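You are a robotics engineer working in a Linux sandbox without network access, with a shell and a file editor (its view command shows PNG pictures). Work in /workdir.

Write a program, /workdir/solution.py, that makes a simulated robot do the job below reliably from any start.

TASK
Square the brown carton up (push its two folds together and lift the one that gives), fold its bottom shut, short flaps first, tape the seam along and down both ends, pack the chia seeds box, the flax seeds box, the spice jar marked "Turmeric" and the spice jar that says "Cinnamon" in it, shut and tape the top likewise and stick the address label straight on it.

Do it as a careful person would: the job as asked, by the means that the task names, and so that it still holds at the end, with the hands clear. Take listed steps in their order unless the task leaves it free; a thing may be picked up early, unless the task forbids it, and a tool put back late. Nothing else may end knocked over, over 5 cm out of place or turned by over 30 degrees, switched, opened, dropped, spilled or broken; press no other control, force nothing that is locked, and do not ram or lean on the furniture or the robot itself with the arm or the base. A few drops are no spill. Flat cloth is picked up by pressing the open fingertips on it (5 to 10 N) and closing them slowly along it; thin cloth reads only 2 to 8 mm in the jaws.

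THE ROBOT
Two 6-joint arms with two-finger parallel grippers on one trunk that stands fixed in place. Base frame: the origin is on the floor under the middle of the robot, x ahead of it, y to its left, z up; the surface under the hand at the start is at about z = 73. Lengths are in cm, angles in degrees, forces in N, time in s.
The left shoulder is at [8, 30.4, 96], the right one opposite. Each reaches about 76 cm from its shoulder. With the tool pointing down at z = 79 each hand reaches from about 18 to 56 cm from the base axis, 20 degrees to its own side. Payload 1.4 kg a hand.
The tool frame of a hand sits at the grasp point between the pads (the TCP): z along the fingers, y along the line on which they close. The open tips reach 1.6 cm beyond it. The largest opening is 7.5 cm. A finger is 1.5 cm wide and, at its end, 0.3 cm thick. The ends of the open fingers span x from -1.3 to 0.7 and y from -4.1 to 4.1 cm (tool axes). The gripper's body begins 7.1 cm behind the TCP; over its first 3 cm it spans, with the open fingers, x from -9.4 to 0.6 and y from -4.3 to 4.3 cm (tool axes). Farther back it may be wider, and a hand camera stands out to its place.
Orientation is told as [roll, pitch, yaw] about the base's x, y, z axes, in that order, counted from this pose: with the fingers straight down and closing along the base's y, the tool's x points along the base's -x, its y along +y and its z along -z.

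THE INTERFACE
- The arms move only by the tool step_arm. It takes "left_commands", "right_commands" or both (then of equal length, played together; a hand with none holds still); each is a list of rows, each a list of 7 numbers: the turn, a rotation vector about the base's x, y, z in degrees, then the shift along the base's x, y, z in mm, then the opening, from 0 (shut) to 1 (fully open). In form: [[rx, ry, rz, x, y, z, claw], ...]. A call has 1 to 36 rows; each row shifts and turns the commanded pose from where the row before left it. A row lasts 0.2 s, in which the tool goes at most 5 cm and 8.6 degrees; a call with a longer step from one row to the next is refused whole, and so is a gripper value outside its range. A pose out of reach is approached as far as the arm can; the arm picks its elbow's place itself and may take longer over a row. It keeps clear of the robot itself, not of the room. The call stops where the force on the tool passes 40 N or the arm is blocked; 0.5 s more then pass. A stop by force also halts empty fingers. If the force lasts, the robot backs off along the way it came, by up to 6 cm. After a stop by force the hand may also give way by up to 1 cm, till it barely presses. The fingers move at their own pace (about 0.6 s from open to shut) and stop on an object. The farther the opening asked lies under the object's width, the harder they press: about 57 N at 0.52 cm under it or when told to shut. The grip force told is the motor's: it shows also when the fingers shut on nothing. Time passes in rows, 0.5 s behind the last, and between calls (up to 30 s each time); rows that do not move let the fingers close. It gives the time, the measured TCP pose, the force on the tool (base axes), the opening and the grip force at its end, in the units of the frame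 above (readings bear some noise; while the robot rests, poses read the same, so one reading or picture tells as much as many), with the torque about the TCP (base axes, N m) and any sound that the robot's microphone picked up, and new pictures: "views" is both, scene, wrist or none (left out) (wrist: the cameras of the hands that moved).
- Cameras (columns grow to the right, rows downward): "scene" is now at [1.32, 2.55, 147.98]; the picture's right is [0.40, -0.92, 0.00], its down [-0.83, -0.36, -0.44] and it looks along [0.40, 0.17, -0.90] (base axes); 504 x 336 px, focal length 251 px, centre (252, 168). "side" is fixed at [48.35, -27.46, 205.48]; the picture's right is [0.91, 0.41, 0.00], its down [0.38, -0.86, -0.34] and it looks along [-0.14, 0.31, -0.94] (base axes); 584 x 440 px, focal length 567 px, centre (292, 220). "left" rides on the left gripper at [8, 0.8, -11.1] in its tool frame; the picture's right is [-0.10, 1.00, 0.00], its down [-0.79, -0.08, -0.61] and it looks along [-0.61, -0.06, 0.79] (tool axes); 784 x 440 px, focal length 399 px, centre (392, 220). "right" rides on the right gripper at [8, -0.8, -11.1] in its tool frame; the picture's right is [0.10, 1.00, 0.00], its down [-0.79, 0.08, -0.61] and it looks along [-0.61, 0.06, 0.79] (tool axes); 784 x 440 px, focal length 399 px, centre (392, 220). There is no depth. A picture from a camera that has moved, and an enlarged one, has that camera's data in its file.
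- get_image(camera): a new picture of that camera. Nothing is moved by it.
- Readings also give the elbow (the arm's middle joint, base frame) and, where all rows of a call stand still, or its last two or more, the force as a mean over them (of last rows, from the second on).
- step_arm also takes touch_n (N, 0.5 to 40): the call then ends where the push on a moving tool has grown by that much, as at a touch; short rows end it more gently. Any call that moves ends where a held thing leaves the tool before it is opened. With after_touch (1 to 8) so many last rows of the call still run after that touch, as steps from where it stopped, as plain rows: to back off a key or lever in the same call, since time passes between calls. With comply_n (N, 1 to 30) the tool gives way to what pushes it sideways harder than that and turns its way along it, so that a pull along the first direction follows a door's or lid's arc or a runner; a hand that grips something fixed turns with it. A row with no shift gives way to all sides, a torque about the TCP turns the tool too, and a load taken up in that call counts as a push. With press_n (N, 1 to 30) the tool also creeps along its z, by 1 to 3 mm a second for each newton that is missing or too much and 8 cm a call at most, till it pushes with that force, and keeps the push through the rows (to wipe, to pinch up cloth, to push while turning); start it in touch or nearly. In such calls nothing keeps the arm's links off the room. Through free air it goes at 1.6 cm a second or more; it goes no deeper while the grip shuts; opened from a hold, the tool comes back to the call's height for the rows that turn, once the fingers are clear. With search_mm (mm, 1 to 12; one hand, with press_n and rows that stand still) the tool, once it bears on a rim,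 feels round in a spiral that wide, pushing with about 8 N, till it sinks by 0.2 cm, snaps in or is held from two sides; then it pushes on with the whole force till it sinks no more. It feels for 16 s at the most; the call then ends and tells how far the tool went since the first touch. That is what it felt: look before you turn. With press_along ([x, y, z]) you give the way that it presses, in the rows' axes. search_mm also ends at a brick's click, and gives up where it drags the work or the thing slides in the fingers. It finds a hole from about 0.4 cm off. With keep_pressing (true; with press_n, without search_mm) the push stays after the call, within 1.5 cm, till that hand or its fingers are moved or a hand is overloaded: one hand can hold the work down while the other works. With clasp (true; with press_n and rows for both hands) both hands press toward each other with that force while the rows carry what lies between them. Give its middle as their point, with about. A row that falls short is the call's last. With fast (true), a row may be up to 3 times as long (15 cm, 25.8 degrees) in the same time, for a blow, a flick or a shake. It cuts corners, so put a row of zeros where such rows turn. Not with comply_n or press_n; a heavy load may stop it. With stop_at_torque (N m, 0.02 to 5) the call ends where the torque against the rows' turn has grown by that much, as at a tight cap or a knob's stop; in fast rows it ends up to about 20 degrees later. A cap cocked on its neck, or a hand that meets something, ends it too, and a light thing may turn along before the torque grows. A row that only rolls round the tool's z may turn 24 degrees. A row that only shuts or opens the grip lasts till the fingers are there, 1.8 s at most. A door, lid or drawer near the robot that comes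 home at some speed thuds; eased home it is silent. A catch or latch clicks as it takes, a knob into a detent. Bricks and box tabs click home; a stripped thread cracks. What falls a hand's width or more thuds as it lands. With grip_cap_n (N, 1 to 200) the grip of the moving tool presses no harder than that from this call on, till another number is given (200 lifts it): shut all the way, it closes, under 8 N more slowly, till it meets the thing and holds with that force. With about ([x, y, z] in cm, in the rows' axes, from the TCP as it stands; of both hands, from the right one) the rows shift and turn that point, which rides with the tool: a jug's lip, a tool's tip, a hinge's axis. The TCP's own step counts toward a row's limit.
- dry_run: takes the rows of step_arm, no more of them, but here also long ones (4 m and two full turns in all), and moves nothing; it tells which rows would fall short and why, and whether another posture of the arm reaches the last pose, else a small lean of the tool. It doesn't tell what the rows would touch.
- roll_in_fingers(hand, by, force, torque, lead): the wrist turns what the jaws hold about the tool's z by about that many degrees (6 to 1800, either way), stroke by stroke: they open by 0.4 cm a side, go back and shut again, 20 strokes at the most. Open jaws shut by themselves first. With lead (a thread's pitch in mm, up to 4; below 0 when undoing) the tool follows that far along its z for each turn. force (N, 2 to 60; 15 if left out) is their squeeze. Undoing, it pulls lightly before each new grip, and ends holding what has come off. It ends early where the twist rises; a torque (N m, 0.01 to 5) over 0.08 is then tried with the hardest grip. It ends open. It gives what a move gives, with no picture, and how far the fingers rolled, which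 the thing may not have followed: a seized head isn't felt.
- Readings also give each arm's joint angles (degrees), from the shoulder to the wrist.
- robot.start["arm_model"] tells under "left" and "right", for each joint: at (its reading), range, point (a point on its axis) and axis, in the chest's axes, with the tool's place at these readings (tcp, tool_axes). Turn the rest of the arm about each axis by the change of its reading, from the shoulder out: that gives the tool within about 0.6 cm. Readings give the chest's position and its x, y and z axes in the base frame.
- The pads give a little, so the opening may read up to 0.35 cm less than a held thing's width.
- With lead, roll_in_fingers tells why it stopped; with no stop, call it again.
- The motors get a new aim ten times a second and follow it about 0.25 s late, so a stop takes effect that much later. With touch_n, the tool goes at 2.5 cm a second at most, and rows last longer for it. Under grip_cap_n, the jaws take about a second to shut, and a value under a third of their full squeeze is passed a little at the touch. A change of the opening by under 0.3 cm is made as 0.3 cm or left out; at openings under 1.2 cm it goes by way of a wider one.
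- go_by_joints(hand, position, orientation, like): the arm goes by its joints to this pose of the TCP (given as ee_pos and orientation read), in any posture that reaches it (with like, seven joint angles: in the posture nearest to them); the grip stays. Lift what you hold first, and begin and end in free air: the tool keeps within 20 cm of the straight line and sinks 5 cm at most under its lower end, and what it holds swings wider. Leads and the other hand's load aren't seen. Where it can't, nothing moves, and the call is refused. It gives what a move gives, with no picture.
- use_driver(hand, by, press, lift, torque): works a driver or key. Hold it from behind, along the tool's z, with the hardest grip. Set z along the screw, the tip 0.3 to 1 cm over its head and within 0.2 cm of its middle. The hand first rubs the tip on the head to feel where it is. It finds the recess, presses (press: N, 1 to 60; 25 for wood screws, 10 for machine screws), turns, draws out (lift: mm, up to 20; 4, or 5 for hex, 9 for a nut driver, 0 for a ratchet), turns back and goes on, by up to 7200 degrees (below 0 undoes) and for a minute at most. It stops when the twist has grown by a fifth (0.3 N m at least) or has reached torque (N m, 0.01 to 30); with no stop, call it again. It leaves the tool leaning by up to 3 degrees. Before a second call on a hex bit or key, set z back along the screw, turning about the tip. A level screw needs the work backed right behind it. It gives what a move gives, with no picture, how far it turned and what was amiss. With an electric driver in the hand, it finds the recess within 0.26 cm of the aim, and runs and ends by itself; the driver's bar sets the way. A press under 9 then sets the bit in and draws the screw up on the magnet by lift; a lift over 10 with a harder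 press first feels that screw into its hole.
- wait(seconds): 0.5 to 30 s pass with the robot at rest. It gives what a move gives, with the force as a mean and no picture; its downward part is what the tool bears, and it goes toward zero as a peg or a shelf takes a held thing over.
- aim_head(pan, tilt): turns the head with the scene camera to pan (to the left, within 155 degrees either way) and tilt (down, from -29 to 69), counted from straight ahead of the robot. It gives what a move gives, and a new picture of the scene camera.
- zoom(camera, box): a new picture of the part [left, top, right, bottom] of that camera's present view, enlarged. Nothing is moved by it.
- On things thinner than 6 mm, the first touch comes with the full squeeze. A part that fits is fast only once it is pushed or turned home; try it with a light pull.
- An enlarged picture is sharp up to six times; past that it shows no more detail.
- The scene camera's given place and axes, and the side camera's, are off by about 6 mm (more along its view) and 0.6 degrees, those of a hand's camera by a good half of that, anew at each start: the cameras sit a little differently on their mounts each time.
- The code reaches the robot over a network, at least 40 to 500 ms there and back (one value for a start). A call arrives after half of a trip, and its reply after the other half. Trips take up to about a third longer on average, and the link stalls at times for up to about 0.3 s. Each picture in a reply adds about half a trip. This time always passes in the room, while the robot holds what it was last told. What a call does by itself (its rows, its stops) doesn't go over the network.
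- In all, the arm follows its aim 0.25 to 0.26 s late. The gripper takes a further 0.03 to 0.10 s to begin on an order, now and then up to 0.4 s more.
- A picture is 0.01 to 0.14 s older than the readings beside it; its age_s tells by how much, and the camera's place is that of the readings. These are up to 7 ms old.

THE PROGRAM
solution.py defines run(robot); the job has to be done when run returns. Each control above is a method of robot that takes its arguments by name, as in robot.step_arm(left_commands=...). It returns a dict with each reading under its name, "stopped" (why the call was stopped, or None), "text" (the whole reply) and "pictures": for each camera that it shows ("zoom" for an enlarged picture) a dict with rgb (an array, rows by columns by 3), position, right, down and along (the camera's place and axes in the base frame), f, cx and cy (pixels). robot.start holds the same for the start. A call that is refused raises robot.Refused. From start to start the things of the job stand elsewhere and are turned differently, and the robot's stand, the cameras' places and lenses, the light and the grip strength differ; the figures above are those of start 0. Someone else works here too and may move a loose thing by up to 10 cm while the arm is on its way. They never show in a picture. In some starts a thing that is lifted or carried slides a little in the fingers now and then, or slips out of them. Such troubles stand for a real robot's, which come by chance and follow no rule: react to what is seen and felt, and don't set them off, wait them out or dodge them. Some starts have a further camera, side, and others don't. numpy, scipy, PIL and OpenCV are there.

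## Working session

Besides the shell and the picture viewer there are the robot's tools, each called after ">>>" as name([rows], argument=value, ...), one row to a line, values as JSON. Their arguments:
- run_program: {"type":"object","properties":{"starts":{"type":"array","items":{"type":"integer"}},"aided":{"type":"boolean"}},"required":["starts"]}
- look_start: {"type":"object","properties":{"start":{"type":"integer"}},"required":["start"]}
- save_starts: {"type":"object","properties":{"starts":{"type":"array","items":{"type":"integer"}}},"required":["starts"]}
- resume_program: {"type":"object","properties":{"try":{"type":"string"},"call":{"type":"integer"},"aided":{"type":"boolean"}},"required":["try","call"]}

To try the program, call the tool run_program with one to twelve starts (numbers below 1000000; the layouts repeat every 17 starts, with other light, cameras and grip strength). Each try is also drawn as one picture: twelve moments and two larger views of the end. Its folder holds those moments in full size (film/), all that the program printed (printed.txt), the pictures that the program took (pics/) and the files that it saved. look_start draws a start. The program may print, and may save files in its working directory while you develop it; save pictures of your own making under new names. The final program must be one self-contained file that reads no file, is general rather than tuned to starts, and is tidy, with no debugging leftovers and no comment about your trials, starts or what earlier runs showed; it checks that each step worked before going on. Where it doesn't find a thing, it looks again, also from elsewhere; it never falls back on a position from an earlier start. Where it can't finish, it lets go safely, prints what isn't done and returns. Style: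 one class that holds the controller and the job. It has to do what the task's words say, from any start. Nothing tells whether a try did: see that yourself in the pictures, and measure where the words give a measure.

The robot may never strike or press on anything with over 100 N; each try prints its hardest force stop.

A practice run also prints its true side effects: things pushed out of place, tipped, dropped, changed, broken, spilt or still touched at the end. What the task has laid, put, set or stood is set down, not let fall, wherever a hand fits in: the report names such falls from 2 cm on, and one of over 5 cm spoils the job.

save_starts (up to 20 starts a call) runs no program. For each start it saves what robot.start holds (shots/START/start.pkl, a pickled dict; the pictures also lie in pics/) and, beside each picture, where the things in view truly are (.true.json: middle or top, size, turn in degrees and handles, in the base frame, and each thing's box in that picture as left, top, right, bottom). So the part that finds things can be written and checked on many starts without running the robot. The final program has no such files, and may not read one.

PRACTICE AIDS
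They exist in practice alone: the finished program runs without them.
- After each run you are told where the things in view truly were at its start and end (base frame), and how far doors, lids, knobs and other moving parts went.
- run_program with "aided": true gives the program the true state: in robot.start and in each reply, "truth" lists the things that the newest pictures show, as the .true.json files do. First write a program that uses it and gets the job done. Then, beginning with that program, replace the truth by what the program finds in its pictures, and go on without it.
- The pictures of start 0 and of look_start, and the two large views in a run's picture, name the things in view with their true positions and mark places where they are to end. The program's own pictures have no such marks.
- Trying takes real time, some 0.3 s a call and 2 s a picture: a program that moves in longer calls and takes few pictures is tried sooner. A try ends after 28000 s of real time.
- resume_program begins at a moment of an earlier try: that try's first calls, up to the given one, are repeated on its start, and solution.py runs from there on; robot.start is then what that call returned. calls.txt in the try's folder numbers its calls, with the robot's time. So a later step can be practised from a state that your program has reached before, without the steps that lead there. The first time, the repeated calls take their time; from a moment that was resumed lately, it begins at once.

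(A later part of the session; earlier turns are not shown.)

View /workdir/view/a.png

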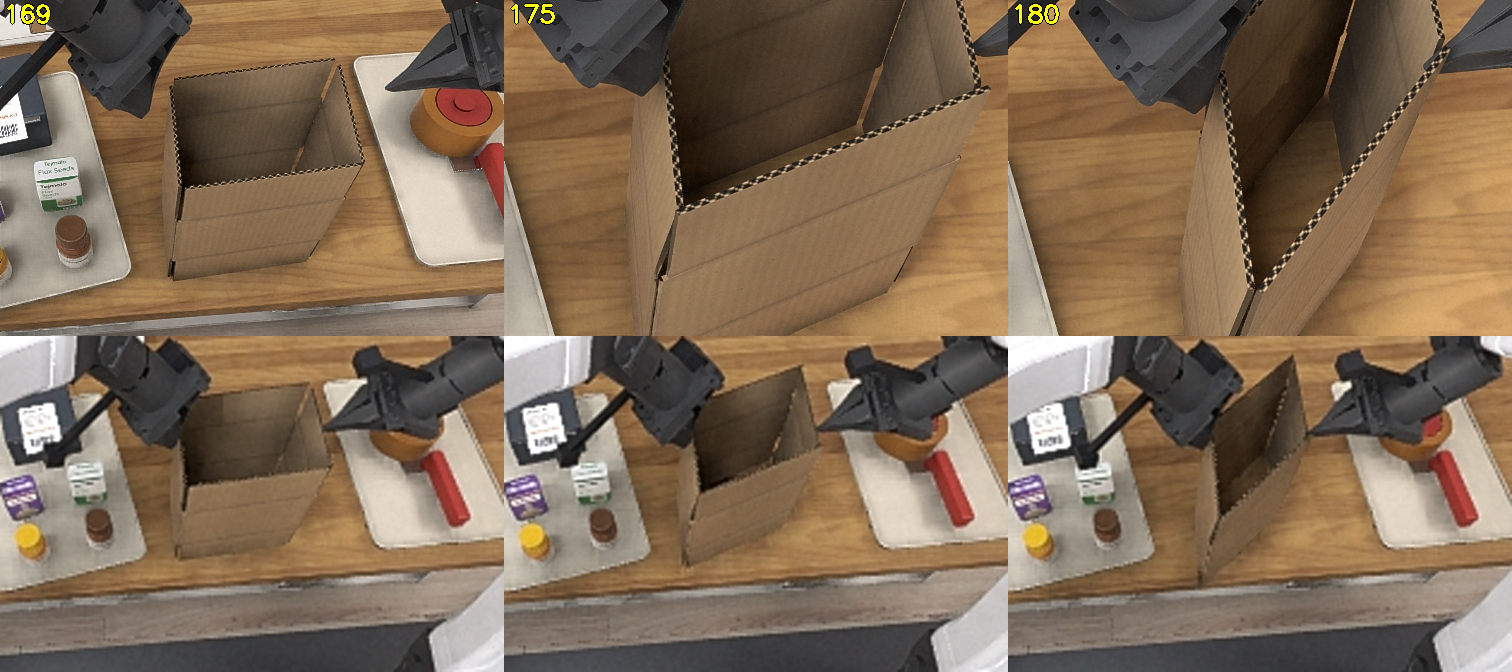

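```bash
cd /workdir
cat > dev/t1.py <<'EOF'
def full(b, tag):
    b.call('get_image', camera='scene')
    print(tag, ' '.join(t['name'][13:].replace('bottom','B').replace('top','T').replace(' flap','').replace(' wall','W').replace(' ','')+'=%.1f'%t['now'] if 'now' in t else f"C={t['centre']} yaw {t['yaw']}" for t in sorted(b.truth,key=lambda t:t['name']) if t['name'].startswith('brown') and 'inside' not in t['name']))
def run(robot):
    b = Dev(robot)
    full(b, 'start')
    follow = b.follow
    def quick(ways, **o):
        if len(ways) == 2 and len(ways['left']) == 10:
            T = {h: b.commands(h, [w[3], w[6], w[7], w[8], w[9], w[9], w[9]]) for h, w in ways.items()}
            r = b.send(T, {}); b.aim.update({h: w[9] for h, w in ways.items()})
            print('  ', [(apply(np.linalg.inv(b.carton['frame']), b.fingertip(h)).round(1), b.reading[h + '_contact_force']) for h in SIDE]); full(b, 'pushed')
            return r
        return follow(ways, **o)
    b.follow = quick
    b.fold_short_flaps(102); full(b, 'end')
    b.check_carton(flaps=(3, 12, 3, 12))
EOF
./build dev/t1.py runs/070_start20/st_0130*.pkl
```

```text
(no output)
```

>>> resume_program(try="070_start20", call=130, aided=true)

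```text
start 20: the program ran to its end; ended at 471 s after 21 calls; force stops 0; side effects: none; picture: runs/072_start20/film.png
truly, at the start (base frame, cm): brown carton middle [47.2, -14.4, 73.2], turned -86.0 degrees; chia seeds box middle [43.1, 16.8, 77.2], turned -76.0 degrees; brown carton inside top [43.0, -14.6, 79.8], turned -86.0 degrees; flax seeds box middle [45.0, 6.3, 77.2], turned -85.0 degrees; spice jar middle [34.7, 15.1, 77.0], turned -70.0 degrees; spice jar middle [36.6, 4.7, 77.0], turned -88.0 degrees; address label middle [53.9, 13.5, 81.0], turned -80.0 degrees; lid middle [36.6, 4.7, 79.9], turned -88.0 degrees; brown carton left bottom flap middle [39.3, -12.3, 73.8], turned to 0.0 degrees (shut 90.0, open 0.0); brown carton front bottom flap middle [39.1, -14.9, 73.2], turned to 0.0 degrees (shut 90.0, open 0.0); lid middle [34.7, 15.1, 79.9], turned -70.0 degrees; brown carton left wall middle [47.1, -11.9, 73.8], turned to 2.0 degrees (shut 90.0, open 0.0); brown carton back bottom flap middle [39.9, -27.8, 74.0], turned to 0.0 degrees (shut 90.0, open 0.0); brown carton back wall middle [48.0, -27.3, 74.0], turned to 178.0 degrees (shut 90.0, open 0.0); brown carton left top flap middle [54.8, -11.4, 73.8], turned to 0.0 degrees (shut 90.0, open 0.0); brown carton front top flap middle [55.3, -13.9, 73.2], turned to 0.0 degrees (shut 90.0, open 0.0)
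truly, at the end (base frame, cm): brown carton middle [37.4, -18.1, 84.4], turned -57.0 degrees; chia seeds box middle [43.1, 16.8, 77.2], turned -76.0 degrees; brown carton inside top [43.0, -14.4, 88.6], turned -57.0 degrees; flax seeds box middle [45.0, 6.3, 77.2], turned -85.0 degrees; spice jar middle [34.7, 15.1, 77.0], turned -70.0 degrees; spice jar middle [36.6, 4.8, 77.0], turned -88.0 degrees; address label middle [53.9, 13.5, 81.0], turned -80.0 degrees; red tape gun middle [48.7, -49.9, 76.4], turned 1.0 degrees; parcel fittings tray middle [48.9, -50.4, 73.4], turned -89.0 degrees; brown carton front bottom flap middle [37.4, -18.1, 92.5], turned to -0.8 degrees (shut 90.0, open 0.0); brown carton right bottom flap middle [49.0, -25.6, 92.1], turned to 1.3 degrees (shut 90.0, open 0.0); brown carton right wall middle [49.0, -25.6, 84.4], turned to 57.3 degrees (shut 90.0, open 0.0)
truly, parts that move: brown carton left bottom flap turns from 90 (shut) to 0 (open) degrees: 0 at the start, 0 to 4.7 on the way, 1.8 at the end; brown carton front bottom flap turns from 90 (shut) to 0 (open) degrees: 0 at the start, -3.3 to 0.1 on the way, -0.8 at the end; brown carton left wall turns from 90 (shut) to 0 (open) degrees: 2 at the start, 2 to 83.6 on the way, 57.3 at the end; brown carton back bottom flap turns from 90 (shut) to 0 (open) degrees: 0 at the start, -2.1 to 0 on the way, -1.8 at the end; brown carton back wall turns from 90 (shut) to 0 (open) degrees: 178 at the start, 96.4 to 178 on the way, 122.7 at the end; brown carton left top flap turns from 90 (shut) to 0 (open) degrees: 0 at the start, 0 to 0 on the way, 0 at the end; brown carton front top flap turns from 90 (shut) to 0 (open) degrees: 0 at the start, -3.4 to 0 on the way, -0.5 at the end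; brown carton right bottom flap turns from 90 (shut) to 0 (open) degrees: 0 at the start, 0 to 1.4 on the way, 1.3 at the end
start C=[32.7, -16.0, 84.4] yaw -85.0 frontB=0.1 rightB=0.0 rightT=0.0 rightW=83.6
   confirm carton 0.28 937
   [(array([-4.6, -0.9,  3.3]), [0.4, 2.0, 3.9]), (array([4.9, 1.2, 4.8]), [-0.4, -3.0, 9.2])]
pushed C=[33.8, -15.1, 84.4] yaw -36.0 backB=-2.1 backW=159.8 frontB=-3.3 frontT=-3.3 leftB=4.7 leftT=0.0 leftW=20.2 rightB=1.3 rightW=20.2
end C=[33.0, -15.1, 94.4] yaw -36.0 backB=-1.7 backW=148.6 frontB=-1.1 leftB=2.5 leftT=0.0 leftW=31.4 rightB=1.4 rightT=0.0 rightW=31.4
  m q=0.11 at [ 43.9 -18.2  84.3] yaw -95.8 skew 84 up [-1. 64.  0. 63.] [146]  C=[37.4, -18.1, 84.4] yaw -57.0 tilt 90 rightW=57
  SEARCH q=0.22 at [60.5  1.7 84.3] yaw -171.9 skew 85 up [ 2. 58.  2. 62.] [151]  C=[37.4, -18.1, 84.4] yaw -57.0 tilt 90 rightW=57
```

```bash
cd /workdir
cat tools/ed.py; cat dev/allm.py; cat dev/mockmore.py | head -60
python3 - <<'EOF'
import sys; sys.path.insert(0,'/workdir/tools')
from ed import sub
sub('src/h_carry.py','''        place, depth, lean, side = grid(np.arange(-7, 7.1, 1.75), [3.7, 4.5, 5.2], np.arange(-75, 76, 7.5), [1, -1])
''','''        half = (WIDTH if wall % 2 else LENGTH) / 2
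        place, depth, lean, side = grid(np.linspace(2 - half, half - 2, 9), [3.7, 4.5, 5.2], np.arange(-75, 76, 7.5), [1, -1])
''')
sub('src/h_carry.py','''box(np.eye(4), (-LENGTH / 2, -BOARD, -HEIGHT), (LENGTH / 2, 0, FLAP))''','''box(np.eye(4), (-half, -BOARD, -HEIGHT), (half, 0, FLAP))''')
sub('src/i_fold.py','''    def fold_long_flap(self, wall):
        """Takes a long flap by its left end and turns it down about its crease, on which the hand presses."""
''','''    def turn_flap(self, hand, wall, way, gap, torque):
        """Pinches a flap and turns it about its crease, on which the hand presses; it is held a while to take the bend."""
        self.take_flap(hand, way, gap)
        crease = flap_frame(self.carton, wall, 0)
        at = apply(np.linalg.inv(way[2]) @ crease, apply(np.linalg.inv(crease), way[2][:3, 3])[0] * X)
        turns = [pushing(frame, -down * Z, at, -share * torque * crease[:3, 0])
                 for frame, down, share in zip(way[2:], [6] * 6 + [3, 0], [0] + [1] * 5 + [.4, 0])]
        self.move(hand, *turns[:6])
        self.call('wait', seconds=6)
        self.move(hand, *turns[6:])
        self.leave_flap(hand, way)

    def tuck_short_flap(self, wall):
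        """Bends a short flap in between the long ones, where it keeps the open tube from shearing."""
        plans = []
        for hand, limit in itertools.product(SIDE, (58, 50, 42)):
            states = self.with_flaps(np.r_[np.linspace(self.carton['upper'][wall], limit, 6), .8 * limit, .58 * limit], wall)
            ways, rating, along, depth, lean = self.flap_grips(hand, wall, states, 3.2)
            cost = abs(along) / 20 + depth / 5 + abs(lean) / 200 - limit / 25
            plans += [{'rating': min(rating[k], .7), 'cost': cost[k], 'hand': hand, 'way': ways[k], 'state': states[-1]}
                      for k in np.argsort(-rating)[:40]]
        plan = self.best_plan('tuck a short flap in', plans)
        self.note('tuck', plan['hand'], plan['rating'], plan['state']['upper'], plan['way'][2][:3, 2])
        self.turn_flap(plan['hand'], wall, plan['way'], 3.2, 24)
        self.carton = plan['state']

    def fold_long_flap(self, wall):
        """Takes a long flap by its left end and turns it down."""
''')
sub('src/i_fold.py','''        self.take_flap('left', way, gap)
        crease = flap_frame(self.carton, wall, 0)
        at = apply(np.linalg.inv(way[2]) @ crease, apply(np.linalg.inv(crease), way[2][:3, 3])[0] * X)
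        turns = [pushing(frame, -down * Z, at, -torque * crease[:3, 0])
                 for frame, down, torque in zip(way[2:], [6] * 6 + [3, 0], [0] + [35] * 5 + [15, 0])]
        self.move('left', *turns[:6])
        self.call('wait', seconds=6)
        self.move('left', *turns[6:])
        self.carton, = self.with_flaps([42], wall)
        self.leave_flap('left', way)
''','''        self.turn_flap('left', wall, way, gap, 35)
        self.carton, = self.with_flaps([42], wall)
''')
EOF
cat > /tmp/a.py <<'EOF'
from S import *
for run,c in (('070_start20',130),('070_start17',148)):
  b=bot(run,c); b.turn_flap=lambda *a: None
  for h in SIDE: b.aim[h]=(standing(20, 55 * SIDE[h], 60 * SIDE[h], 100) @ pose(DOWN),np.zeros(6))
  c0=b.carton
  for x,y in ((40,-16),(36,-12),(46,-20),(47,-12)):
    f=c0['frame']; b.carton=dict(c0,frame=shift((x-f[0,3],y-f[1,3],0))@f)
    t=time.time()
    for w in (RIGHT,LEFT): b.tuck_short_flap(w)
    print(x,y,time.time()-t)
EOF
./py /tmp/a.py
```

```text
def sub(path, old, new, count=1):
    path='/workdir/src/'+path if not path.startswith(('/','dev')) else path
    s=open(path).read()
    assert s.count(old)>=1, ('missing', path, old[:60])
    assert count!=1 or s.count(old)==1, ('ambiguous', path, old[:60])
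    open(path,'w').write(s.replace(old,new))
def run(robot):
    b = Dev(robot); b.do_job()
def stand(s, x=39.5, y=-16, yaw=-90, upper=(0,0,0,0), lower=(0,0,0,0)):
    s.carton = dict(frame=standing(x, y, yaw, 84.3 if lower[0] < 45 else TABLE + HEIGHT/2 + BOARD), skew=90, upper=np.array(upper, float), lower=np.array(lower, float))
Mock.stand = stand
Mock.pin_strip = lambda s, e, o: (s.move('left', e), e)[1]
Mock.check_thing = lambda s, n, h: np.zeros(3)
Mock.measure_gun = lambda s: 1
def _grip(s, hand, opening, hold=3, **o):
    r = CartonPacker.grip(s, hand, opening, hold, **o)
    if opening == 0 and 'grip_cap_n' in o: s.reading[hand + '_gripper_width'] = {10: 3.5, 20: 3.85, 200: 2.1}.get(o['grip_cap_n'], .3)
    return r
Mock.grip = _grip
Mock.steer = lambda s, hand, frames, **o: (s.move(hand, *frames), np.eye(4))[1]
M.Refused = type('Refused', (Exception,), {})
Mock.measure_label = lambda s, h: 1
Mock.find_stuck_label = lambda s, e: e
Mock.taped_share = lambda s: [1, 1]
Mock.take_tone_of_wood = lambda s, p: Dev.take_tone_of_wood(s, p) if p else None
def _sq(s): s.solids['unknown'] = []; Dev.square_up(s)
Mock.square_up = _sq
def _ins(s, step):
    step()
Mock.insist = _ins
Mock.confirm = lambda s, *a: None
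_rt = CartonPacker.roll_tape
Mock.check_flaps = lambda s: None
Mock.roller_place = lambda s: apply(np.linalg.inv(carton_top(s.carton)) @ s.aim['right'][0] @ s.load['right']['frame'], ROLLER)Traceback (most recent call last):
  File "<stdin>", line 3, in <module>
  File "/workdir/tools/ed.py", line 3, in sub
    s=open(path).read()
      ~~~~^^^^^^
FileNotFoundError: [Errno 2] No such file or directory: '/workdir/src/src/h_carry.py'
Traceback (most recent call last):
  File "/tmp/a.py", line 9, in <module>
    for w in (RIGHT,LEFT): b.tuck_short_flap(w)
                           ^^^^^^^^^^^^^^^^^
AttributeError: 'Dev' object has no attribute 'tuck_short_flap'. Did you mean: 'fold_short_flaps'?
```

```bash
cd /workdir && sed -i "s#path='/workdir/src/'+path if not path.startswith(('/','dev')) else path#path='/workdir/src/'+path if not path.startswith(('/','dev','src','tools')) else path#" tools/ed.py
python3 - <<'EOF'
import sys; sys.path.insert(0,'/workdir/tools')
from ed import sub
sub('src/h_carry.py','''        place, depth, lean, side = grid(np.arange(-7, 7.1, 1.75), [3.7, 4.5, 5.2], np.arange(-75, 76, 7.5), [1, -1])
''','''        half = (WIDTH if wall % 2 else LENGTH) / 2
        place, depth, lean, side = grid(np.linspace(2 - half, half - 2, 9), [3.7, 4.5, 5.2], np.arange(-75, 76, 7.5), [1, -1])
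''')
sub('src/h_carry.py','''box(np.eye(4), (-LENGTH / 2, -BOARD, -HEIGHT), (LENGTH / 2, 0, FLAP))''','''box(np.eye(4), (-half, -BOARD, -HEIGHT), (half, 0, FLAP))''')
sub('src/i_fold.py','''    def fold_long_flap(self, wall):
        """Takes a long flap by its left end and turns it down about its crease, on which the hand presses."""
''','''    def turn_flap(self, hand, wall, way, gap, torque):
        """Pinches a flap and turns it about its crease, on which the hand presses; it is held a while to take the bend."""
        self.take_flap(hand, way, gap)
        crease = flap_frame(self.carton, wall, 0)
        at = apply(np.linalg.inv(way[2]) @ crease, apply(np.linalg.inv(crease), way[2][:3, 3])[0] * X)
        turns = [pushing(frame, -down * Z, at, -share * torque * crease[:3, 0])
                 for frame, down, share in zip(way[2:], [6] * 6 + [3, 0], [0] + [1] * 5 + [.4, 0])]
        self.move(hand, *turns[:6])
        self.call('wait', seconds=6)
        self.move(hand, *turns[6:])
        self.leave_flap(hand, way)

    def tuck_short_flap(self, wall):
        """Bends a short flap in between the long ones, where it keeps the open tube from shearing."""
        plans = []
        for hand, limit in itertools.product(SIDE, (58, 50, 42)):
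            states = self.with_flaps(np.r_[np.linspace(self.carton['upper'][wall], limit, 6), .8 * limit, .58 * limit], wall)
            ways, rating, along, depth, lean = self.flap_grips(hand, wall, states, 3.2)
            cost = abs(along) / 20 + depth / 5 + abs(lean) / 200 - limit / 25
            plans += [{'rating': min(rating[k], .7), 'cost': cost[k], 'hand': hand, 'way': ways[k], 'state': states[-1]}
                      for k in np.argsort(-rating)[:40]]
        plan = self.best_plan('tuck a short flap in', plans)
        self.note('tuck', plan['hand'], plan['rating'], plan['state']['upper'], plan['way'][2][:3, 2])
        self.turn_flap(plan['hand'], wall, plan['way'], 3.2, 24)
        self.carton = plan['state']

    def fold_long_flap(self, wall):
        """Takes a long flap by its left end and turns it down."""
''')
sub('src/i_fold.py','''        self.take_flap('left', way, gap)
        crease = flap_frame(self.carton, wall, 0)
        at = apply(np.linalg.inv(way[2]) @ crease, apply(np.linalg.inv(crease), way[2][:3, 3])[0] * X)
        turns = [pushing(frame, -down * Z, at, -torque * crease[:3, 0])
                 for frame, down, torque in zip(way[2:], [6] * 6 + [3, 0], [0] + [35] * 5 + [15, 0])]
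        self.move('left', *turns[:6])
        self.call('wait', seconds=6)
        self.move('left', *turns[6:])
        self.carton, = self.with_flaps([42], wall)
        self.leave_flap('left', way)
''','''        self.turn_flap('left', wall, way, gap, 35)
        self.carton, = self.with_flaps([42], wall)
''')
EOF
./py /tmp/a.py
```

```text
   tuck right 0.64 [-0.94 33.64  0.31  0.29] [ 0.5  -0.01 -0.87]
   tuck right 0.70 [-0.94 33.64  0.31 29.  ] [ 0.38 -0.   -0.92]
40 -16 3.578364610671997
   tuck right 0.70 [-0.94 29.    0.31  0.29] [ 0.61 -0.01 -0.79]
   tuck right 0.70 [-0.94 29.    0.31 29.  ] [ 0.38 -0.   -0.92]
36 -12 3.7754111289978027
   tuck right 0.70 [-0.94 33.64  0.31  0.29] [ 0.38 -0.   -0.92]
   tuck right 0.70 [-0.94 33.64  0.31 29.  ] [ 0.38 -0.   -0.92]
46 -20 3.423199415206909
   tuck right 0.64 [-0.94 33.64  0.31  0.29] [ 0.5  -0.01 -0.87]
   tuck right 0.70 [-0.94 33.64  0.31 29.  ] [ 0.38 -0.   -0.92]
47 -12 3.4557926654815674
   tuck right 0.70 [-1.96 29.   -1.09 -0.3 ] [ 0.61  0.   -0.79]
   tuck right 0.70 [-1.96 29.   -1.09 29.  ] [ 0.38 -0.02 -0.92]
40 -16 3.2842698097229004
   tuck right 0.70 [-1.96 29.   -1.09 -0.3 ] [ 0.61  0.   -0.79]
   tuck right 0.70 [-1.96 29.   -1.09 29.  ] [ 0.38 -0.02 -0.92]
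36 -12 3.570282220840454
   tuck right 0.70 [-1.96 33.64 -1.09 -0.3 ] [ 0.38  0.01 -0.92]
   tuck right 0.70 [-1.96 33.64 -1.09 29.  ] [ 0.38 -0.02 -0.92]
46 -20 3.1583216190338135
   tuck right 0.62 [-1.96 33.64 -1.09 -0.3 ] [ 0.5   0.01 -0.87]
   tuck right 0.70 [-1.96 33.64 -1.09 29.  ] [ 0.38 -0.02 -0.92]
47 -12 3.3489458560943604
```

```bash
cd /workdir && python3 - <<'EOF'
import sys,re; sys.path.insert(0,'/workdir/tools')
from ed import sub
s=open('src/i_fold.py').read()
a=s.index("        plans = []\n        for hand, limit in"); b=s.index("    def fold_long_flap")
s=s[:a]+'''        states = self.with_flaps(np.r_[np.linspace(self.carton['upper'][wall], 52, 6), 42, 30], wall)
        ways, rating, along, depth, lean = self.flap_grips('right', wall, states, 3.2)
        way = ways[self.best('tuck a short flap in', rating, abs(along) / 20 + depth / 5 + abs(lean) / 200)]
        self.turn_flap('right', wall, way, 3.2, 24)
        self.carton = states[-1]

'''+s[b:]
open('src/i_fold.py','w').write(s)
EOF
cat >> dev/wrap.py <<'EOF'
def full(b, tag):
    b.call('get_image', camera='scene')
    print(tag, ' '.join(t['name'][13:].replace('bottom','B').replace('top','T').replace(' flap','').replace(' wall','W').replace(' ','')+'=%.1f'%t['now'] if 'now' in t else f"C={t['centre']} yaw {t['yaw']}" for t in sorted(b.truth,key=lambda t:t['name']) if t['name'].startswith('brown') and 'inside' not in t['name']))
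EOF
cat > dev/t1.py <<'EOF'
def run(robot):
    b = Dev(robot)
    call = b.call
    def c(name, **a):
        r = call(name, **a)
        if name == 'wait': full(b, 'held')
        return r
    b.call = c
    for w in RIGHT, LEFT:
        b.tuck_short_flap(w); full(b, 'tucked')
        b.check_carton(flaps=(3, 12, 3, 12))
    b.fold_short_flaps(102); full(b, 'end')
    b.check_carton(flaps=(3, 12, 3, 12))
EOF
./build dev/t1.py runs/070_start20/st_0130*.pkl
```

```text
(no output)
```

>>> resume_program(try="070_start20", call=130, aided=true)

```text
start 20: the program ran to its end; ended at 535 s after 47 calls; force stops 0; side effects: none; picture: runs/073_start20/film.png
truly, at the start (base frame, cm): brown carton middle [47.2, -14.4, 73.2], turned -86.0 degrees; chia seeds box middle [43.1, 16.8, 77.2], turned -76.0 degrees; brown carton inside top [43.0, -14.6, 79.8], turned -86.0 degrees; flax seeds box middle [45.0, 6.3, 77.2], turned -85.0 degrees; spice jar middle [34.7, 15.1, 77.0], turned -70.0 degrees; spice jar middle [36.6, 4.7, 77.0], turned -88.0 degrees; address label middle [53.9, 13.5, 81.0], turned -80.0 degrees; lid middle [36.6, 4.7, 79.9], turned -88.0 degrees; brown carton left bottom flap middle [39.3, -12.3, 73.8], turned to 0.0 degrees (shut 90.0, open 0.0); brown carton front bottom flap middle [39.1, -14.9, 73.2], turned to 0.0 degrees (shut 90.0, open 0.0); lid middle [34.7, 15.1, 79.9], turned -70.0 degrees; brown carton left wall middle [47.1, -11.9, 73.8], turned to 2.0 degrees (shut 90.0, open 0.0); brown carton back bottom flap middle [39.9, -27.8, 74.0], turned to 0.0 degrees (shut 90.0, open 0.0); brown carton back wall middle [48.0, -27.3, 74.0], turned to 178.0 degrees (shut 90.0, open 0.0); brown carton left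 top flap middle [54.8, -11.4, 73.8], turned to 0.0 degrees (shut 90.0, open 0.0); brown carton front top flap middle [55.3, -13.9, 73.2], turned to 0.0 degrees (shut 90.0, open 0.0)
truly, at the end (base frame, cm): brown carton middle [33.0, -16.2, 84.4], turned -84.0 degrees; chia seeds box middle [43.1, 16.8, 77.2], turned -76.0 degrees; brown carton inside top [39.6, -15.6, 88.6], turned -84.0 degrees; flax seeds box middle [45.0, 6.3, 77.2], turned -85.0 degrees; spice jar middle [34.7, 15.1, 77.0], turned -70.0 degrees; spice jar middle [36.6, 4.8, 77.0], turned -88.0 degrees; address label middle [53.9, 13.5, 81.0], turned -80.0 degrees; brown carton right wall middle [40.6, -25.1, 84.4], turned to 86.6 degrees (shut 90.0, open 0.0); red tape gun middle [48.7, -49.9, 76.4], turned 1.0 degrees; parcel fittings tray middle [48.9, -50.4, 73.4], turned -89.0 degrees; brown carton right bottom flap middle [40.4, -22.1, 90.3], turned to 63.7 degrees (shut 90.0, open 0.0); brown carton front bottom flap middle [32.9, -16.2, 92.5], turned to -1.5 degrees (shut 90.0, open 0.0); brown carton right top flap middle [40.5, -25.1, 76.7], turned to 0.0 degrees (shut 90.0, open 0.0)
truly, parts that move: brown carton left bottom flap turns from 90 (shut) to 0 (open) degrees: 0 at the start, 0 to 103.3 on the way, 60.9 at the end; brown carton front bottom flap turns from 90 (shut) to 0 (open) degrees: 0 at the start, -3.3 to 0.1 on the way, -1.5 at the end; brown carton left wall turns from 90 (shut) to 0 (open) degrees: 2 at the start, 2 to 87 on the way, 86.6 at the end; brown carton back bottom flap turns from 90 (shut) to 0 (open) degrees: 0 at the start, -3.3 to 0 on the way, -2.8 at the end; brown carton back wall turns from 90 (shut) to 0 (open) degrees: 178 at the start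, 93 to 178 on the way, 93.4 at the end; brown carton left top flap turns from 90 (shut) to 0 (open) degrees: 0 at the start, 0 to 0 on the way, 0 at the end; brown carton front top flap turns from 90 (shut) to 0 (open) degrees: 0 at the start, 0 to 1.4 on the way, 1.1 at the end; brown carton right bottom flap turns from 90 (shut) to 0 (open) degrees: 0 at the start, -0.3 to 107.8 on the way, 63.7 at the end
   confirm carton 0.28 910
held C=[32.8, -15.9, 84.4] yaw -84.0 backB=-3.3 backT=2.7 backW=96.2 frontB=0.1 leftB=0.6 leftW=83.8 rightB=50.6 rightT=0.0 rightW=83.8
tucked C=[32.7, -15.9, 84.4] yaw -84.0 backB=-2.8 backW=96.4 frontB=0.1 frontT=1.1 leftB=0.6 leftW=83.6 rightB=27.6 rightT=0.0 rightW=83.6
  m q=0.29 at [ 40.5 -15.3  84.3] yaw -84.5 skew 84 up [-2. 24. -1. -0.] [146]  C=[32.7, -15.9, 84.4] yaw -84.0 tilt 90 rightB=28 rightW=84
   confirm carton 0.28 728
held C=[32.8, -16.0, 84.4] yaw -84.0 backB=-2.8 backW=96.2 frontB=-3.3 frontT=1.2 leftB=51.0 leftT=0.0 leftW=83.8 rightB=27.6 rightW=83.8
tucked C=[32.8, -16.1, 84.4] yaw -84.0 backB=-2.8 backW=96.1 frontB=-1.5 frontT=1.1 leftB=27.8 leftT=0.0 leftW=83.9 rightB=27.6 rightW=83.9
  m q=0.31 at [ 40.3 -15.4  84.3] yaw -84.3 skew 84 up [-2. 23. -3. 28.] [162]  C=[32.8, -16.1, 84.4] yaw -84.0 tilt 90 rightB=28 rightW=84
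   confirm carton 0.31 903
held C=[33.0, -16.2, 84.4] yaw -85.0 backB=-2.8 backW=93.0 frontB=-1.5 leftB=103.3 leftT=0.0 leftW=87.0 rightB=107.8 rightT=0.0 rightW=87.0
end C=[33.0, -16.2, 84.4] yaw -84.0 backB=-2.8 backW=93.4 frontB=-1.5 leftB=60.9 leftT=0.0 leftW=86.6 rightB=63.7 rightT=0.0 rightW=86.6
  m q=0.35 at [ 40.4 -15.5  84.3] yaw -84.5 skew 86 up [-1. 64. -4. 61.] [177]  C=[33.0, -16.2, 84.4] yaw -84.0 tilt 90 rightB=64 rightW=87
```

```bash
cd /workdir
cat > dev/t2.py <<'EOF'
import re
def run(robot):
    b = Dev(robot); R = np.random.default_rng(5); b.solids['unknown'] = []
    home = {h: standing(33, 24 * SIDE[h], -20 * SIDE[h], 99) @ pose(DOWN) for h in SIDE}
    b.travel('right', home['right']); b.travel('left', home['left'])
    q0 = {h: inverse(h, b.told[h])[0] for h in SIDE}
    def postures(h, n=4000):
        F = tool(unit(R.normal(size=(n, 3)) * (1, 1, .3) - .9 * Z), R.normal(size=(n, 3)), R.uniform((24, -34, 76), (54, 2, 98), (n, 3)))
        a, m = b.solve(h, F); return a[m > 8]
    P = {h: np.concatenate([postures(h, 20000)]) for h in SIDE}
    body = b.solids['robot']
    def rows(h, Q):
        F = np.concatenate([b.told[h][None], forward(h, Q)[0]])
        return [[*r, .5] for r in np.hstack([between(F[:-1], F[1:]), 10 * np.diff(F[:, :3, 3], axis=0)]).round(4).tolist()]
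    out = []
    def ask(kind, Qs):
        try: t = robot.dry_run(**{h + '_commands': rows(h, Q) for h, Q in Qs.items()})['text']
        except robot.Refused as e: t = 'REFUSED ' + str(e)
        out.append((kind, Qs, t))
    for h in SIDE:
        g = b.clearance(h, P[h], body, other=(), opening=3.75); bad = P[h][(g < -2.5) & (g > -5)]; ok = P[h][(g > 2.5) & (g < 6)]
        for k in range(130):
            e = bad[R.integers(len(bad))]; s = ok[np.linalg.norm(ok - e, axis=1).argmin()]
            lead = np.linspace(q0[h], s, 9)[1:]
            if b.clearance(h, np.linspace(q0[h], s, 30), body, opening=3.75).min() < 1.5: continue
            ask('body', {h: np.vstack([lead, np.linspace(s, e, 29)[1:]])})
    free = {h: P[h][b.clearance(h, P[h], body, other=(), opening=3.75) > 3] for h in SIDE}
    n = 0
    while n < 420:
        l = free['left'][R.integers(len(free['left']))]; c, r = b.balls('left', l, 3.75); other = (c, widened(r))
        C = free['right'][R.integers(len(free['right']), size=500)]
        g = b.clearance('right', C, [], other=other, opening=3.75); bad = C[(g < -4) & (g > -6)]; ok = C[(g > 2) & (g < 6)]
        if not len(bad) or not len(ok): continue
        d = np.linalg.norm(bad[:, None] - ok, axis=-1); i, j = np.unravel_index(d.argmin(), d.shape); e, s = bad[i], ok[j]
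        L, Q = np.linspace(q0['left'], l, 25), np.linspace(q0['right'], s, 25); c, r = b.balls('left', L, 3.75)
        if b.clearance('right', Q, body, other=(c, widened(r)), opening=3.75).min() < 1 or b.clearance('left', L, body, other=()).min() < 1: continue
        ask('arms', {'left': np.vstack([L[3::3], [l] * 28]), 'right': np.vstack([Q[3::3], np.linspace(s, e, 29)[1:]])}); n += 1
    keep('probe', out); print(len(out), out[0][2][:500], out[-1][2][:700], sep='\n')
EOF
./build dev/t2.py
```

```text
(no output)
```

>>> run_program(starts=[3], aided=true)

```text
start 3: the program ran to its end; ended at 208 s after 625 calls; force stops 0; side effects: none; picture: runs/074_start3/film.png
truly, at the start (base frame, cm): brown carton middle [47.2, -14.4, 73.2], turned -86.0 degrees; chia seeds box middle [43.1, 16.8, 77.2], turned -76.0 degrees; brown carton inside top [43.0, -14.6, 79.8], turned -86.0 degrees; flax seeds box middle [45.0, 6.3, 77.2], turned -85.0 degrees; spice jar middle [34.7, 15.1, 77.0], turned -70.0 degrees; spice jar middle [36.6, 4.7, 77.0], turned -88.0 degrees; address label middle [53.9, 13.5, 81.0], turned -80.0 degrees; lid middle [34.7, 15.1, 79.9], turned -70.0 degrees; lid middle [36.6, 4.7, 79.9], turned -88.0 degrees; brown carton left bottom flap middle [39.3, -12.3, 73.8], turned to 0.0 degrees (shut 90.0, open 0.0); brown carton front bottom flap middle [39.1, -14.9, 73.2], turned to 0.0 degrees (shut 90.0, open 0.0); parcel parts tray middle [47.9, 12.4, 73.4], turned -80.0 degrees; brown carton left wall middle [47.1, -11.9, 73.8], turned to 2.0 degrees (shut 90.0, open 0.0); brown carton back bottom flap middle [39.9, -27.8, 74.0], turned to 0.0 degrees (shut 90.0, open 0.0); label feeder middle [57.7, 14.1, 77.2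], turned -80.0 degrees; brown carton back wall middle [48.0, -27.3, 74.0], turned to 178.0 degrees (shut 90.0, open 0.0)
truly, at the end (base frame, cm): brown carton middle [47.2, -14.4, 73.2], turned -86.0 degrees; chia seeds box middle [43.1, 16.8, 77.2], turned -76.0 degrees; brown carton inside top [43.0, -14.6, 79.8], turned -86.0 degrees; flax seeds box middle [45.0, 6.3, 77.2], turned -85.0 degrees; spice jar middle [34.7, 15.1, 77.0], turned -70.0 degrees; spice jar middle [36.6, 4.7, 77.0], turned -88.0 degrees; address label middle [53.9, 13.5, 81.0], turned -80.0 degrees; lid middle [34.7, 15.1, 79.9], turned -70.0 degrees; brown carton back bottom flap middle [39.9, -27.8, 74.0], turned to 0.0 degrees (shut 90.0, open 0.0); lid middle [36.6, 4.7, 79.9], turned -88.0 degrees; brown carton front bottom flap middle [39.1, -14.9, 73.2], turned to 0.0 degrees (shut 90.0, open 0.0); brown carton left bottom flap middle [39.3, -12.3, 73.8], turned to 0.0 degrees (shut 90.0, open 0.0); brown carton back wall middle [48.0, -27.3, 74.0], turned to 178.0 degrees (shut 90.0, open 0.0); brown carton left wall middle [47.1, -11.9, 73.8], turned to 2.0 degrees (shut 90.0, open 0.0); parcel parts tray middle [47.9, 12.4, 73.4], turned -80.0 degrees; brown carton back top flap middle [56.1, -26.8, 74.0], turned to 0.0 degrees (shut 90.0, open 0.0)
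truly, parts that move: brown carton left bottom flap turns from 90 (shut) to 0 (open) degrees: 0 at the start, 0 to 0 on the way, 0 at the end; brown carton front bottom flap turns from 90 (shut) to 0 (open) degrees: 0 at the start, 0 to 0 on the way, 0 at the end; brown carton left wall turns from 90 (shut) to 0 (open) degrees: 2 at the start, 2 to 2 on the way, 2 at the end; brown carton back bottom flap turns from 90 (shut) to 0 (open) degrees: 0 at the start, 0 to 0 on the way, 0 at the end; brown carton back wall turns from 90 (shut) to 0 (open) degrees: 178 at the start, 178 to 178 on the way, 178 at the end; brown carton back top flap turns from 90 (shut) to 0 (open) degrees: 0 at the start, 0 to 0 on the way, 0 at the end
623
left hand would fall short: row 29, 30, 31, 32, 33, 34, 35, 36 (row 29: the arm would meet the robot's body; short by 0.7 cm and 1.0 degrees; no clear posture reaches the last pose from here; it does with the tool turned by [15.0, 26.0, 2.0] degrees about the base axes)
right hand would fall short: row 25, 26, 27, 28, 29, 30, 31, 32, 33, 34, 35, 36 (row 25: the arm would meet the other arm; short by 0.6 cm and 2.0 degrees; another posture of the arm reaches the last pose)
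```

```bash
cd /workdir && cat > tools/probe.py <<'EOF'
from S import *
import re
D=fetch('runs/074_start3/probe.pkl'); b=Dev(Still(0))
body=[];arms=[];from collections import Counter; C=Counter()
for kind,Q,t in D:
    m=re.search(r'(left|right) hand would fall short: row (\d+).*?\(row \d+: ([^;]*);',t)
    C[kind,m and m[3],m and int(m[2])>9]+=1
    if m and int(m[2])>9:
        k=int(m[2])-1
        if kind=='body' and 'body' in m[3]: h=m[1]; body.append((Q[h][k-1]+Q[h][k])/2)
        if kind=='arms' and 'other' in m[3] and m[1]=='right': arms.append((Q['left'][k],(Q['right'][k-1]+Q['right'][k])/2))
print(C)
body=np.array(body); arms=np.array(arms)
if __name__=='__main__':
    c,r=b.balls('left',body,3.75); d=np.array([box_distance(c,s)-r for s in b.solids['robot']])[...,:-2]
    g=d.min((0,2)); ball=d.min(0).argmin(1); bx=d.min(2).argmin(0)
    for key in sorted(set(zip(bx,ball))):
        m=(bx==key[0])&(ball==key[1]); print('body',key[0],key[1]-len(r),m.sum(),np.percentile(g[m],[0,25,50,75,100]).round(1))
    cl,r=b.balls('left',arms[:,0],3.75); cr,_=b.balls('right',arms[:,1],3.75); w=widened(r)
    G=np.linalg.norm(cl[:,:,None]-cr[:,None],axis=-1)-w[:,None]-w-.5
    g=G.min((1,2)); print(np.percentile(g,[0,5,25,50,75,95,100]).round(1))
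    idx=np.array([np.unravel_index(x.argmin(),x.shape) for x in G])-len(r)
    for k in sorted(set(idx.ravel())):
        m=(idx==k).any(1)
        if m.sum()>3: print(k,m.sum(),np.percentile(g[m],[0,25,50,75,100]).round(1))
EOF
./py tools/probe.py
```

```text
Counter({('arms', 'the arm would meet the other arm', True): 415, ('body', "the arm would meet the robot's body", True): 166, ('body', None, None): 37, ('arms', None, None): 3, ('arms', 'the arm would meet the other arm', False): 2})
body 0 -40 1 [-1.7 -1.7 -1.7 -1.7 -1.7]
body 0 -38 11 [-2.3 -1.8 -1.6 -1.6 -0.6]
body 0 -33 7 [-2.7 -1.6 -1.2 -1.   0.3]
body 0 -31 4 [-1.9 -1.6 -1.5 -1.3 -0.4]
body 0 -30 1 [-0.9 -0.9 -0.9 -0.9 -0.9]
body 0 -24 3 [0.6 0.6 0.6 0.6 0.6]
body 0 -22 1 [2.4 2.4 2.4 2.4 2.4]
body 0 -21 7 [-3.7 -3.  -3.  -2.4 -0.5]
body 0 -20 9 [-3.2 -1.8 -1.2 -1.1 -1.1]
body 0 -19 14 [-3.  -2.7 -1.9 -1.3 -0.9]
body 0 -14 63 [-4.4 -2.  -1.7 -1.5  5.3]
body 0 -13 31 [-4.3 -3.7 -2.7 -1.8 -1. ]
body 0 -12 4 [-3.3 -3.2 -3.1 -2.5 -1.4]
body 0 -11 9 [-3.  -2.6 -1.8 -0.5 -0.5]
body 0 -10 1 [-1.6 -1.6 -1.6 -1.6 -1.6]
[-4.1 -2.9 -1.9 -1.1 -0.4  0.9  2.1]
-63 6 [-2.  -1.4 -0.6 -0.2  0.2]
-62 9 [-2.5 -1.8 -0.6 -0.2  0.8]
-61 10 [-1.7 -1.2 -0.9 -0.6  0.6]
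-60 4 [-3.7 -3.4 -1.8  0.1  1.1]
-59 5 [-1.3 -0.1 -0.1  0.1  0.5]
-58 9 [-2.5 -1.6 -0.3  0.4  0.5]
-57 8 [-1.6 -1.  -0.6  0.4  0.9]
-55 7 [-2.5 -1.5 -1.3 -1.   0.6]
-54 5 [-1.4 -1.2 -0.9 -0.7  0. ]
-51 6 [-3.6 -1.5 -0.5 -0.3 -0.2]
-50 6 [-2.  -1.7 -1.3 -0.7 -0.1]
-47 8 [-2.5 -1.6 -1.5 -0.6  1. ]
-45 10 [-1.5 -1.1  0.2  0.8  1.2]
-44 9 [-2.1 -0.9 -0.6 -0.2  0.3]
-43 6 [-1.6 -1.4 -1.  -0.5  1.4]
-42 7 [-2.3 -1.9 -1.   0.   1.2]
-41 7 [-1.4 -1.1 -0.2  1.   1.3]
-40 6 [-0.8 -0.4  0.4  0.9  2.1]
-39 27 [-3.7 -1.8 -0.9 -0.3  1.4]
-38 29 [-2.7 -1.2 -0.9 -0.4  1.1]
-37 8 [-2.6 -1.7 -0.8  0.6  0.9]
-36 5 [-2.4 -1.5 -1.  -0.5  0.6]
-35 7 [-2.6 -2.  -0.8 -0.2  0.6]
-34 5 [-1.8 -0.4  0.7  0.9  1.1]
-33 10 [-2.7 -2.4 -1.8 -0.7  0.4]
-32 4 [-2.4 -2.3 -1.5 -0.7 -0.5]
-31 22 [-2.8 -1.8 -1.  -0.2  1.8]
-25 4 [-2.6 -1.6 -1.3 -1.2 -0.8]
-21 7 [-3.6 -3.3 -2.5 -0.1  0.6]
-19 9 [-2.8 -2.2 -1.8 -0.6 -0.1]
-16 4 [-2.4 -1.7 -1.4 -1.2 -0.8]
-14 46 [-4.1 -3.  -1.9 -1.4 -0.1]
-13 20 [-1.9 -1.4 -0.6  0.3  1.2]
-12 301 [-4.1 -2.  -1.1 -0.5  2.1]
-11 59 [-2.9 -1.4 -0.8  0.1  1.3]
-10 31 [-3.5 -2.  -1.3 -0.8  1. ]
-9 16 [-3.3 -2.5 -1.6 -0.6  0.3]
-8 6 [-2.9 -2.6 -2.2 -1.3 -0.5]
-7 7 [-2.4 -0.9  0.1  0.7  1.1]
-5 7 [-2.  -1.9 -1.1 -0.9  0.1]
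```

```bash
cd /workdir && cat > /tmp/a.py <<'EOF'
from S import *
b=Dev(Still(0)); e=bot('070_start33',int(sorted(glob.glob('runs/070_start33/st_*'))[4].split('st_')[-1][:4]))
print(e.errors, e.base_error['left'][:3,3], e.base_error['right'][:3,3])
for l,r in (([35.9, 48.6, 65.7, 23.5, 47.6, -38.3],[74.1, -4.0, 130.3, -14.8, 144.7, -42.0]),([35.7, 48.9, 65.6, 22.6, 47.4, -38.3],[73.0, -5.6, 129.2, -11.8, 143.2, -40.5]),([35.5, 49.1, 65.2, 23.5, 45.9, -38.5],[68.9, -9.8, 134.2, -16.4, 131.2, -27.1])):
    l,r=np.array(l),np.array(r)
    lc=l+joint_torques('left',l,np.r_[0,0,-16,0,0,0.])/STIFFNESS
    def gap(bb,l,r):
        cl,ra=bb.balls('left',l,0); cr,_=bb.balls('right',r,2); w=widened(ra); G=np.linalg.norm(cl[:,None]-cr,axis=-1)-w[:,None]-w-.5
        return G.min().round(1), np.array(np.unravel_index(G.argmin(),G.shape))-len(w)
    print('read',gap(b,l,r),'cmd',gap(b,lc,r),'true',gap(e,l+e.joint_error('left',l,e.errors['left']),r+e.joint_error('right',r,e.errors['right'])), (lc-l).round(1))
EOF
./py /tmp/a.py
```

```text
{'left': array([-0.36, -0.67,  0.59,  1.26, -1.35,  1.24,  0.03,  0.03, -0.13,  0.38]), 'right': array([-0.74,  0.29,  0.7 ,  0.28, -1.7 ,  0.4 ,  0.03, -0.11,  0.73, -0.05])} [ 0.76  0.77 -0.22] [ 0.85 -0.56 -0.11]
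read (np.float64(2.1), array([ -7, -38])) cmd (np.float64(1.2), array([ -7, -38])) true (np.float64(2.9), array([ -7, -38])) [ 0.   6.5  4.2 10.9  6.2  0.1]
read (np.float64(2.0), array([ -7, -38])) cmd (np.float64(1.3), array([ -7, -38])) true (np.float64(2.7), array([ -7, -38])) [ 0.   6.5  4.2 11.1  6.2  0.1]
read (np.float64(3.1), array([ -7, -39])) cmd (np.float64(1.9), array([ -7, -39])) true (np.float64(3.9), array([ -7, -39])) [ 0.   6.5  4.2 10.7  6.5  0.1]
```

```bash
cd /workdir && ls runs/070_start31/pics | sed -n '1,3p;400,412p'; sed -n 262,290p runs/070_start31/calls.txt | cut -c1-150; grep -n -A14 "05tape" runs/070_start31/log.txt | cut -c1-200; du -sh runs; df -h /workdir | tail -1
```

```text
000_left.json
000_left.png
000_right.json
262 749.5 s step_arm
263 755.0 s step_arm
264 760.2 s step_arm
265 763.2 s step_arm
266 764.2 s step_arm
267 765.8 s step_arm
268 767.1 s step_arm
269 767.2 s zoom
270 768.9 s get_image
271 769.0 s zoom
272 775.6 s step_arm
273 777.4 s step_arm
274 782.4 s step_arm
275 782.5 s zoom
276 785.4 s step_arm
277 787.0 s step_arm
278 793.3 s step_arm
279 799.5 s step_arm
280 802.3 s step_arm
281 802.4 s zoom
282 804.0 s get_image
283 805.8 s step_arm
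284 813.7 s step_arm
285 813.8 s zoom
286 816.2 s step_arm
287 819.0 s step_arm
288 820.0 s step_arm
289 821.4 s step_arm
290 823.0 s step_arm
48:[271] 05tapebott t=767 real=924 cpu=79
49-   confirm carton 0.28 667
50-  m q=0.24 at [ 45.3 -14.2  79.8] yaw -97.5 skew 90 up [-0.  0. -0.  0.] [282]  C=[60.3, -17.8, 86.5] yaw -95.0 tilt 180 rightW=90
51-[282] 06tipover t=802 real=961 cpu=82
52-   confirm carton 0.24 578
53-[290] in ['set_upright', 'stand_up', 'take_flap']
54-   TROUBLE did not get hold of the flap
55-  m q=0.35 at [ 45.3 -13.9  79.8] yaw -97.0 skew 89 up [-0. -0. -0.  0.] [302]  C=[60.3, -17.8, 86.5] yaw -95.0 tilt 180
56-   confirm carton 0.35 662
57-[310] in ['set_upright', 'stand_up', 'take_flap']
58-   TROUBLE did not get hold of the flap
59-  m q=0.35 at [ 45.3 -13.9  79.8] yaw -97.1 skew 89 up [-0. -0. -0.  0.] [322]  C=[60.3, -17.8, 86.5] yaw -95.0 tilt 180
60-   confirm carton 0.32 628
61-[330] in ['set_upright', 'stand_up', 'take_flap']
62-   TROUBLE did not get hold of the flap
1.7G	runs
/dev/vda        252G  3.2G   78G   4% /
```

```bash
cd /workdir && grep -h -A2 "05tape" runs/070_start*/log.txt | grep " m q" | cut -c1-160; ls runs/070_start31/film | head -20; cat > /tmp/a.py <<'EOF'
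from S import *
import re
def pics(run):
    """call number -> picture file"""
    F=sorted(glob.glob(f'runs/{run}/pics/*.png')); return F
F=pics('070_start31'); 
T=[(f,json.load(open(f[:-3]+'json'))) for f in F[:3]]; print(T[0][1].keys())
C=[l.split() for l in open('runs/070_start31/calls.txt')]; print(len(C), C[0], F[-1], [f[-13:] for f in F if 255<int(f.split('/')[-1][:3])<300])
EOF
./py /tmp/a.py
```

```text
  m q=0.43 at [ 49.6 -16.1  79.8] yaw -89.4 skew 90 up [ 0. -0. -0. -0.] [260]  C=[49.3, -16.1, 86.5] yaw -90.0 tilt 180 frontB=90 leftB=90 rightB=90 rightW=90
  m q=0.41 at [ 49.9 -16.   79.8] yaw -90.3 skew 90 up [0. 0. 0. 0.] [277]  C=[49.6, -16.2, 86.5] yaw -90.0 tilt 180 backB=90 frontB=90 leftB=90 rightW=90
  m q=0.42 at [51.  -8.8 79.8] yaw -75.3 skew 90 up [-0.  0.  0. -0.] [278]  C=[51.2, -8.7, 86.5] yaw -75.0 tilt 180 backB=90 frontB=90 leftB=90 rightW=90
  m q=0.40 at [ 50.3 -16.2  79.8] yaw -90.9 skew 90 up [ 0.  0. -0. -0.] [263]  C=[50.6, -16.6, 86.5] yaw -91.0 tilt 180 backB=90 frontB=90 leftB=90 rightW=90
  m q=0.49 at [ 49.  -19.   79.8] yaw -91.6 skew 90 up [ 0.  0.  0. -0.] [250]  C=[49.7, -19.0, 86.5] yaw -91.0 tilt 180 backB=90 frontB=90 leftB=90 rightW=90
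  m q=0.40 at [ 49.  -16.2  79.8] yaw -88.0 skew 90 up [-0. -0. -0. -0.] [265]  C=[48.6, -16.2, 86.5] yaw -88.0 tilt 180 backB=90 frontB=90 leftB=90 rightW=90
  m q=0.24 at [ 45.3 -14.2  79.8] yaw -97.5 skew 90 up [-0.  0. -0.  0.] [282]  C=[60.3, -17.8, 86.5] yaw -95.0 tilt 180 rightW=90
  m q=0.36 at [ 49.6 -16.   79.8] yaw -90.4 skew 90 up [0. 0. 0. 0.] [377]  C=[48.6, -16.0, 86.5] yaw -90.0 tilt 180 frontB=90 frontT=5 leftB=90 rightB=90 right
  m q=0.42 at [ 49.8 -16.2  79.8] yaw -89.4 skew 90 up [ 0. -0. -0. -0.] [434]  C=[49.9, -16.2, 86.5] yaw -89.0 tilt 180 frontB=90 leftB=90 rightB=90 rightW=90
00_0s.png
01_35s.png
02_78s.png
03_163s.png
04_247s.png
05_340s.png
06_392s.png
07_520s.png
08_621s.png
09_769s.png
10_882s.png
11_994s.png
dict_keys(['position', 'right', 'down', 'along', 'f', 'cx', 'cy', 'age_s'])
375 ['1', '1.1', 's', 'aim_head'] runs/070_start31/pics/415_zoom.png ['/264_zoom.png', '/266_zoom.png', '/273_zoom.png']
```

```bash
cd /workdir && cat > /tmp/a.py <<'EOF'
from S import *
F=sorted(glob.glob('runs/070_start31/pics/*.png')); print([f.split('/')[-1][:5] for f in F if 290<int(f.split('/')[-1][:3])<345])
G=[f for f in F if 290<int(f.split('/')[-1][:3])<330 and 'zoom' in f][:5]
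sheet([label(loadpic(f)['rgb'],f[-12:-9]) for f in G]+[cv2.resize(np.array(Image.open('runs/070_start31/film/10_882s.png').convert('RGB')),(504,336))],3)
EOF
./py /tmp/a.py
```

```text
['309_z', '310_s', '311_z', '315_z', '321_z', '322_s', '325_z', '335_z', '336_z', '337_z', '338_z', '339_z', '340_z', '341_z', '342_s']
```

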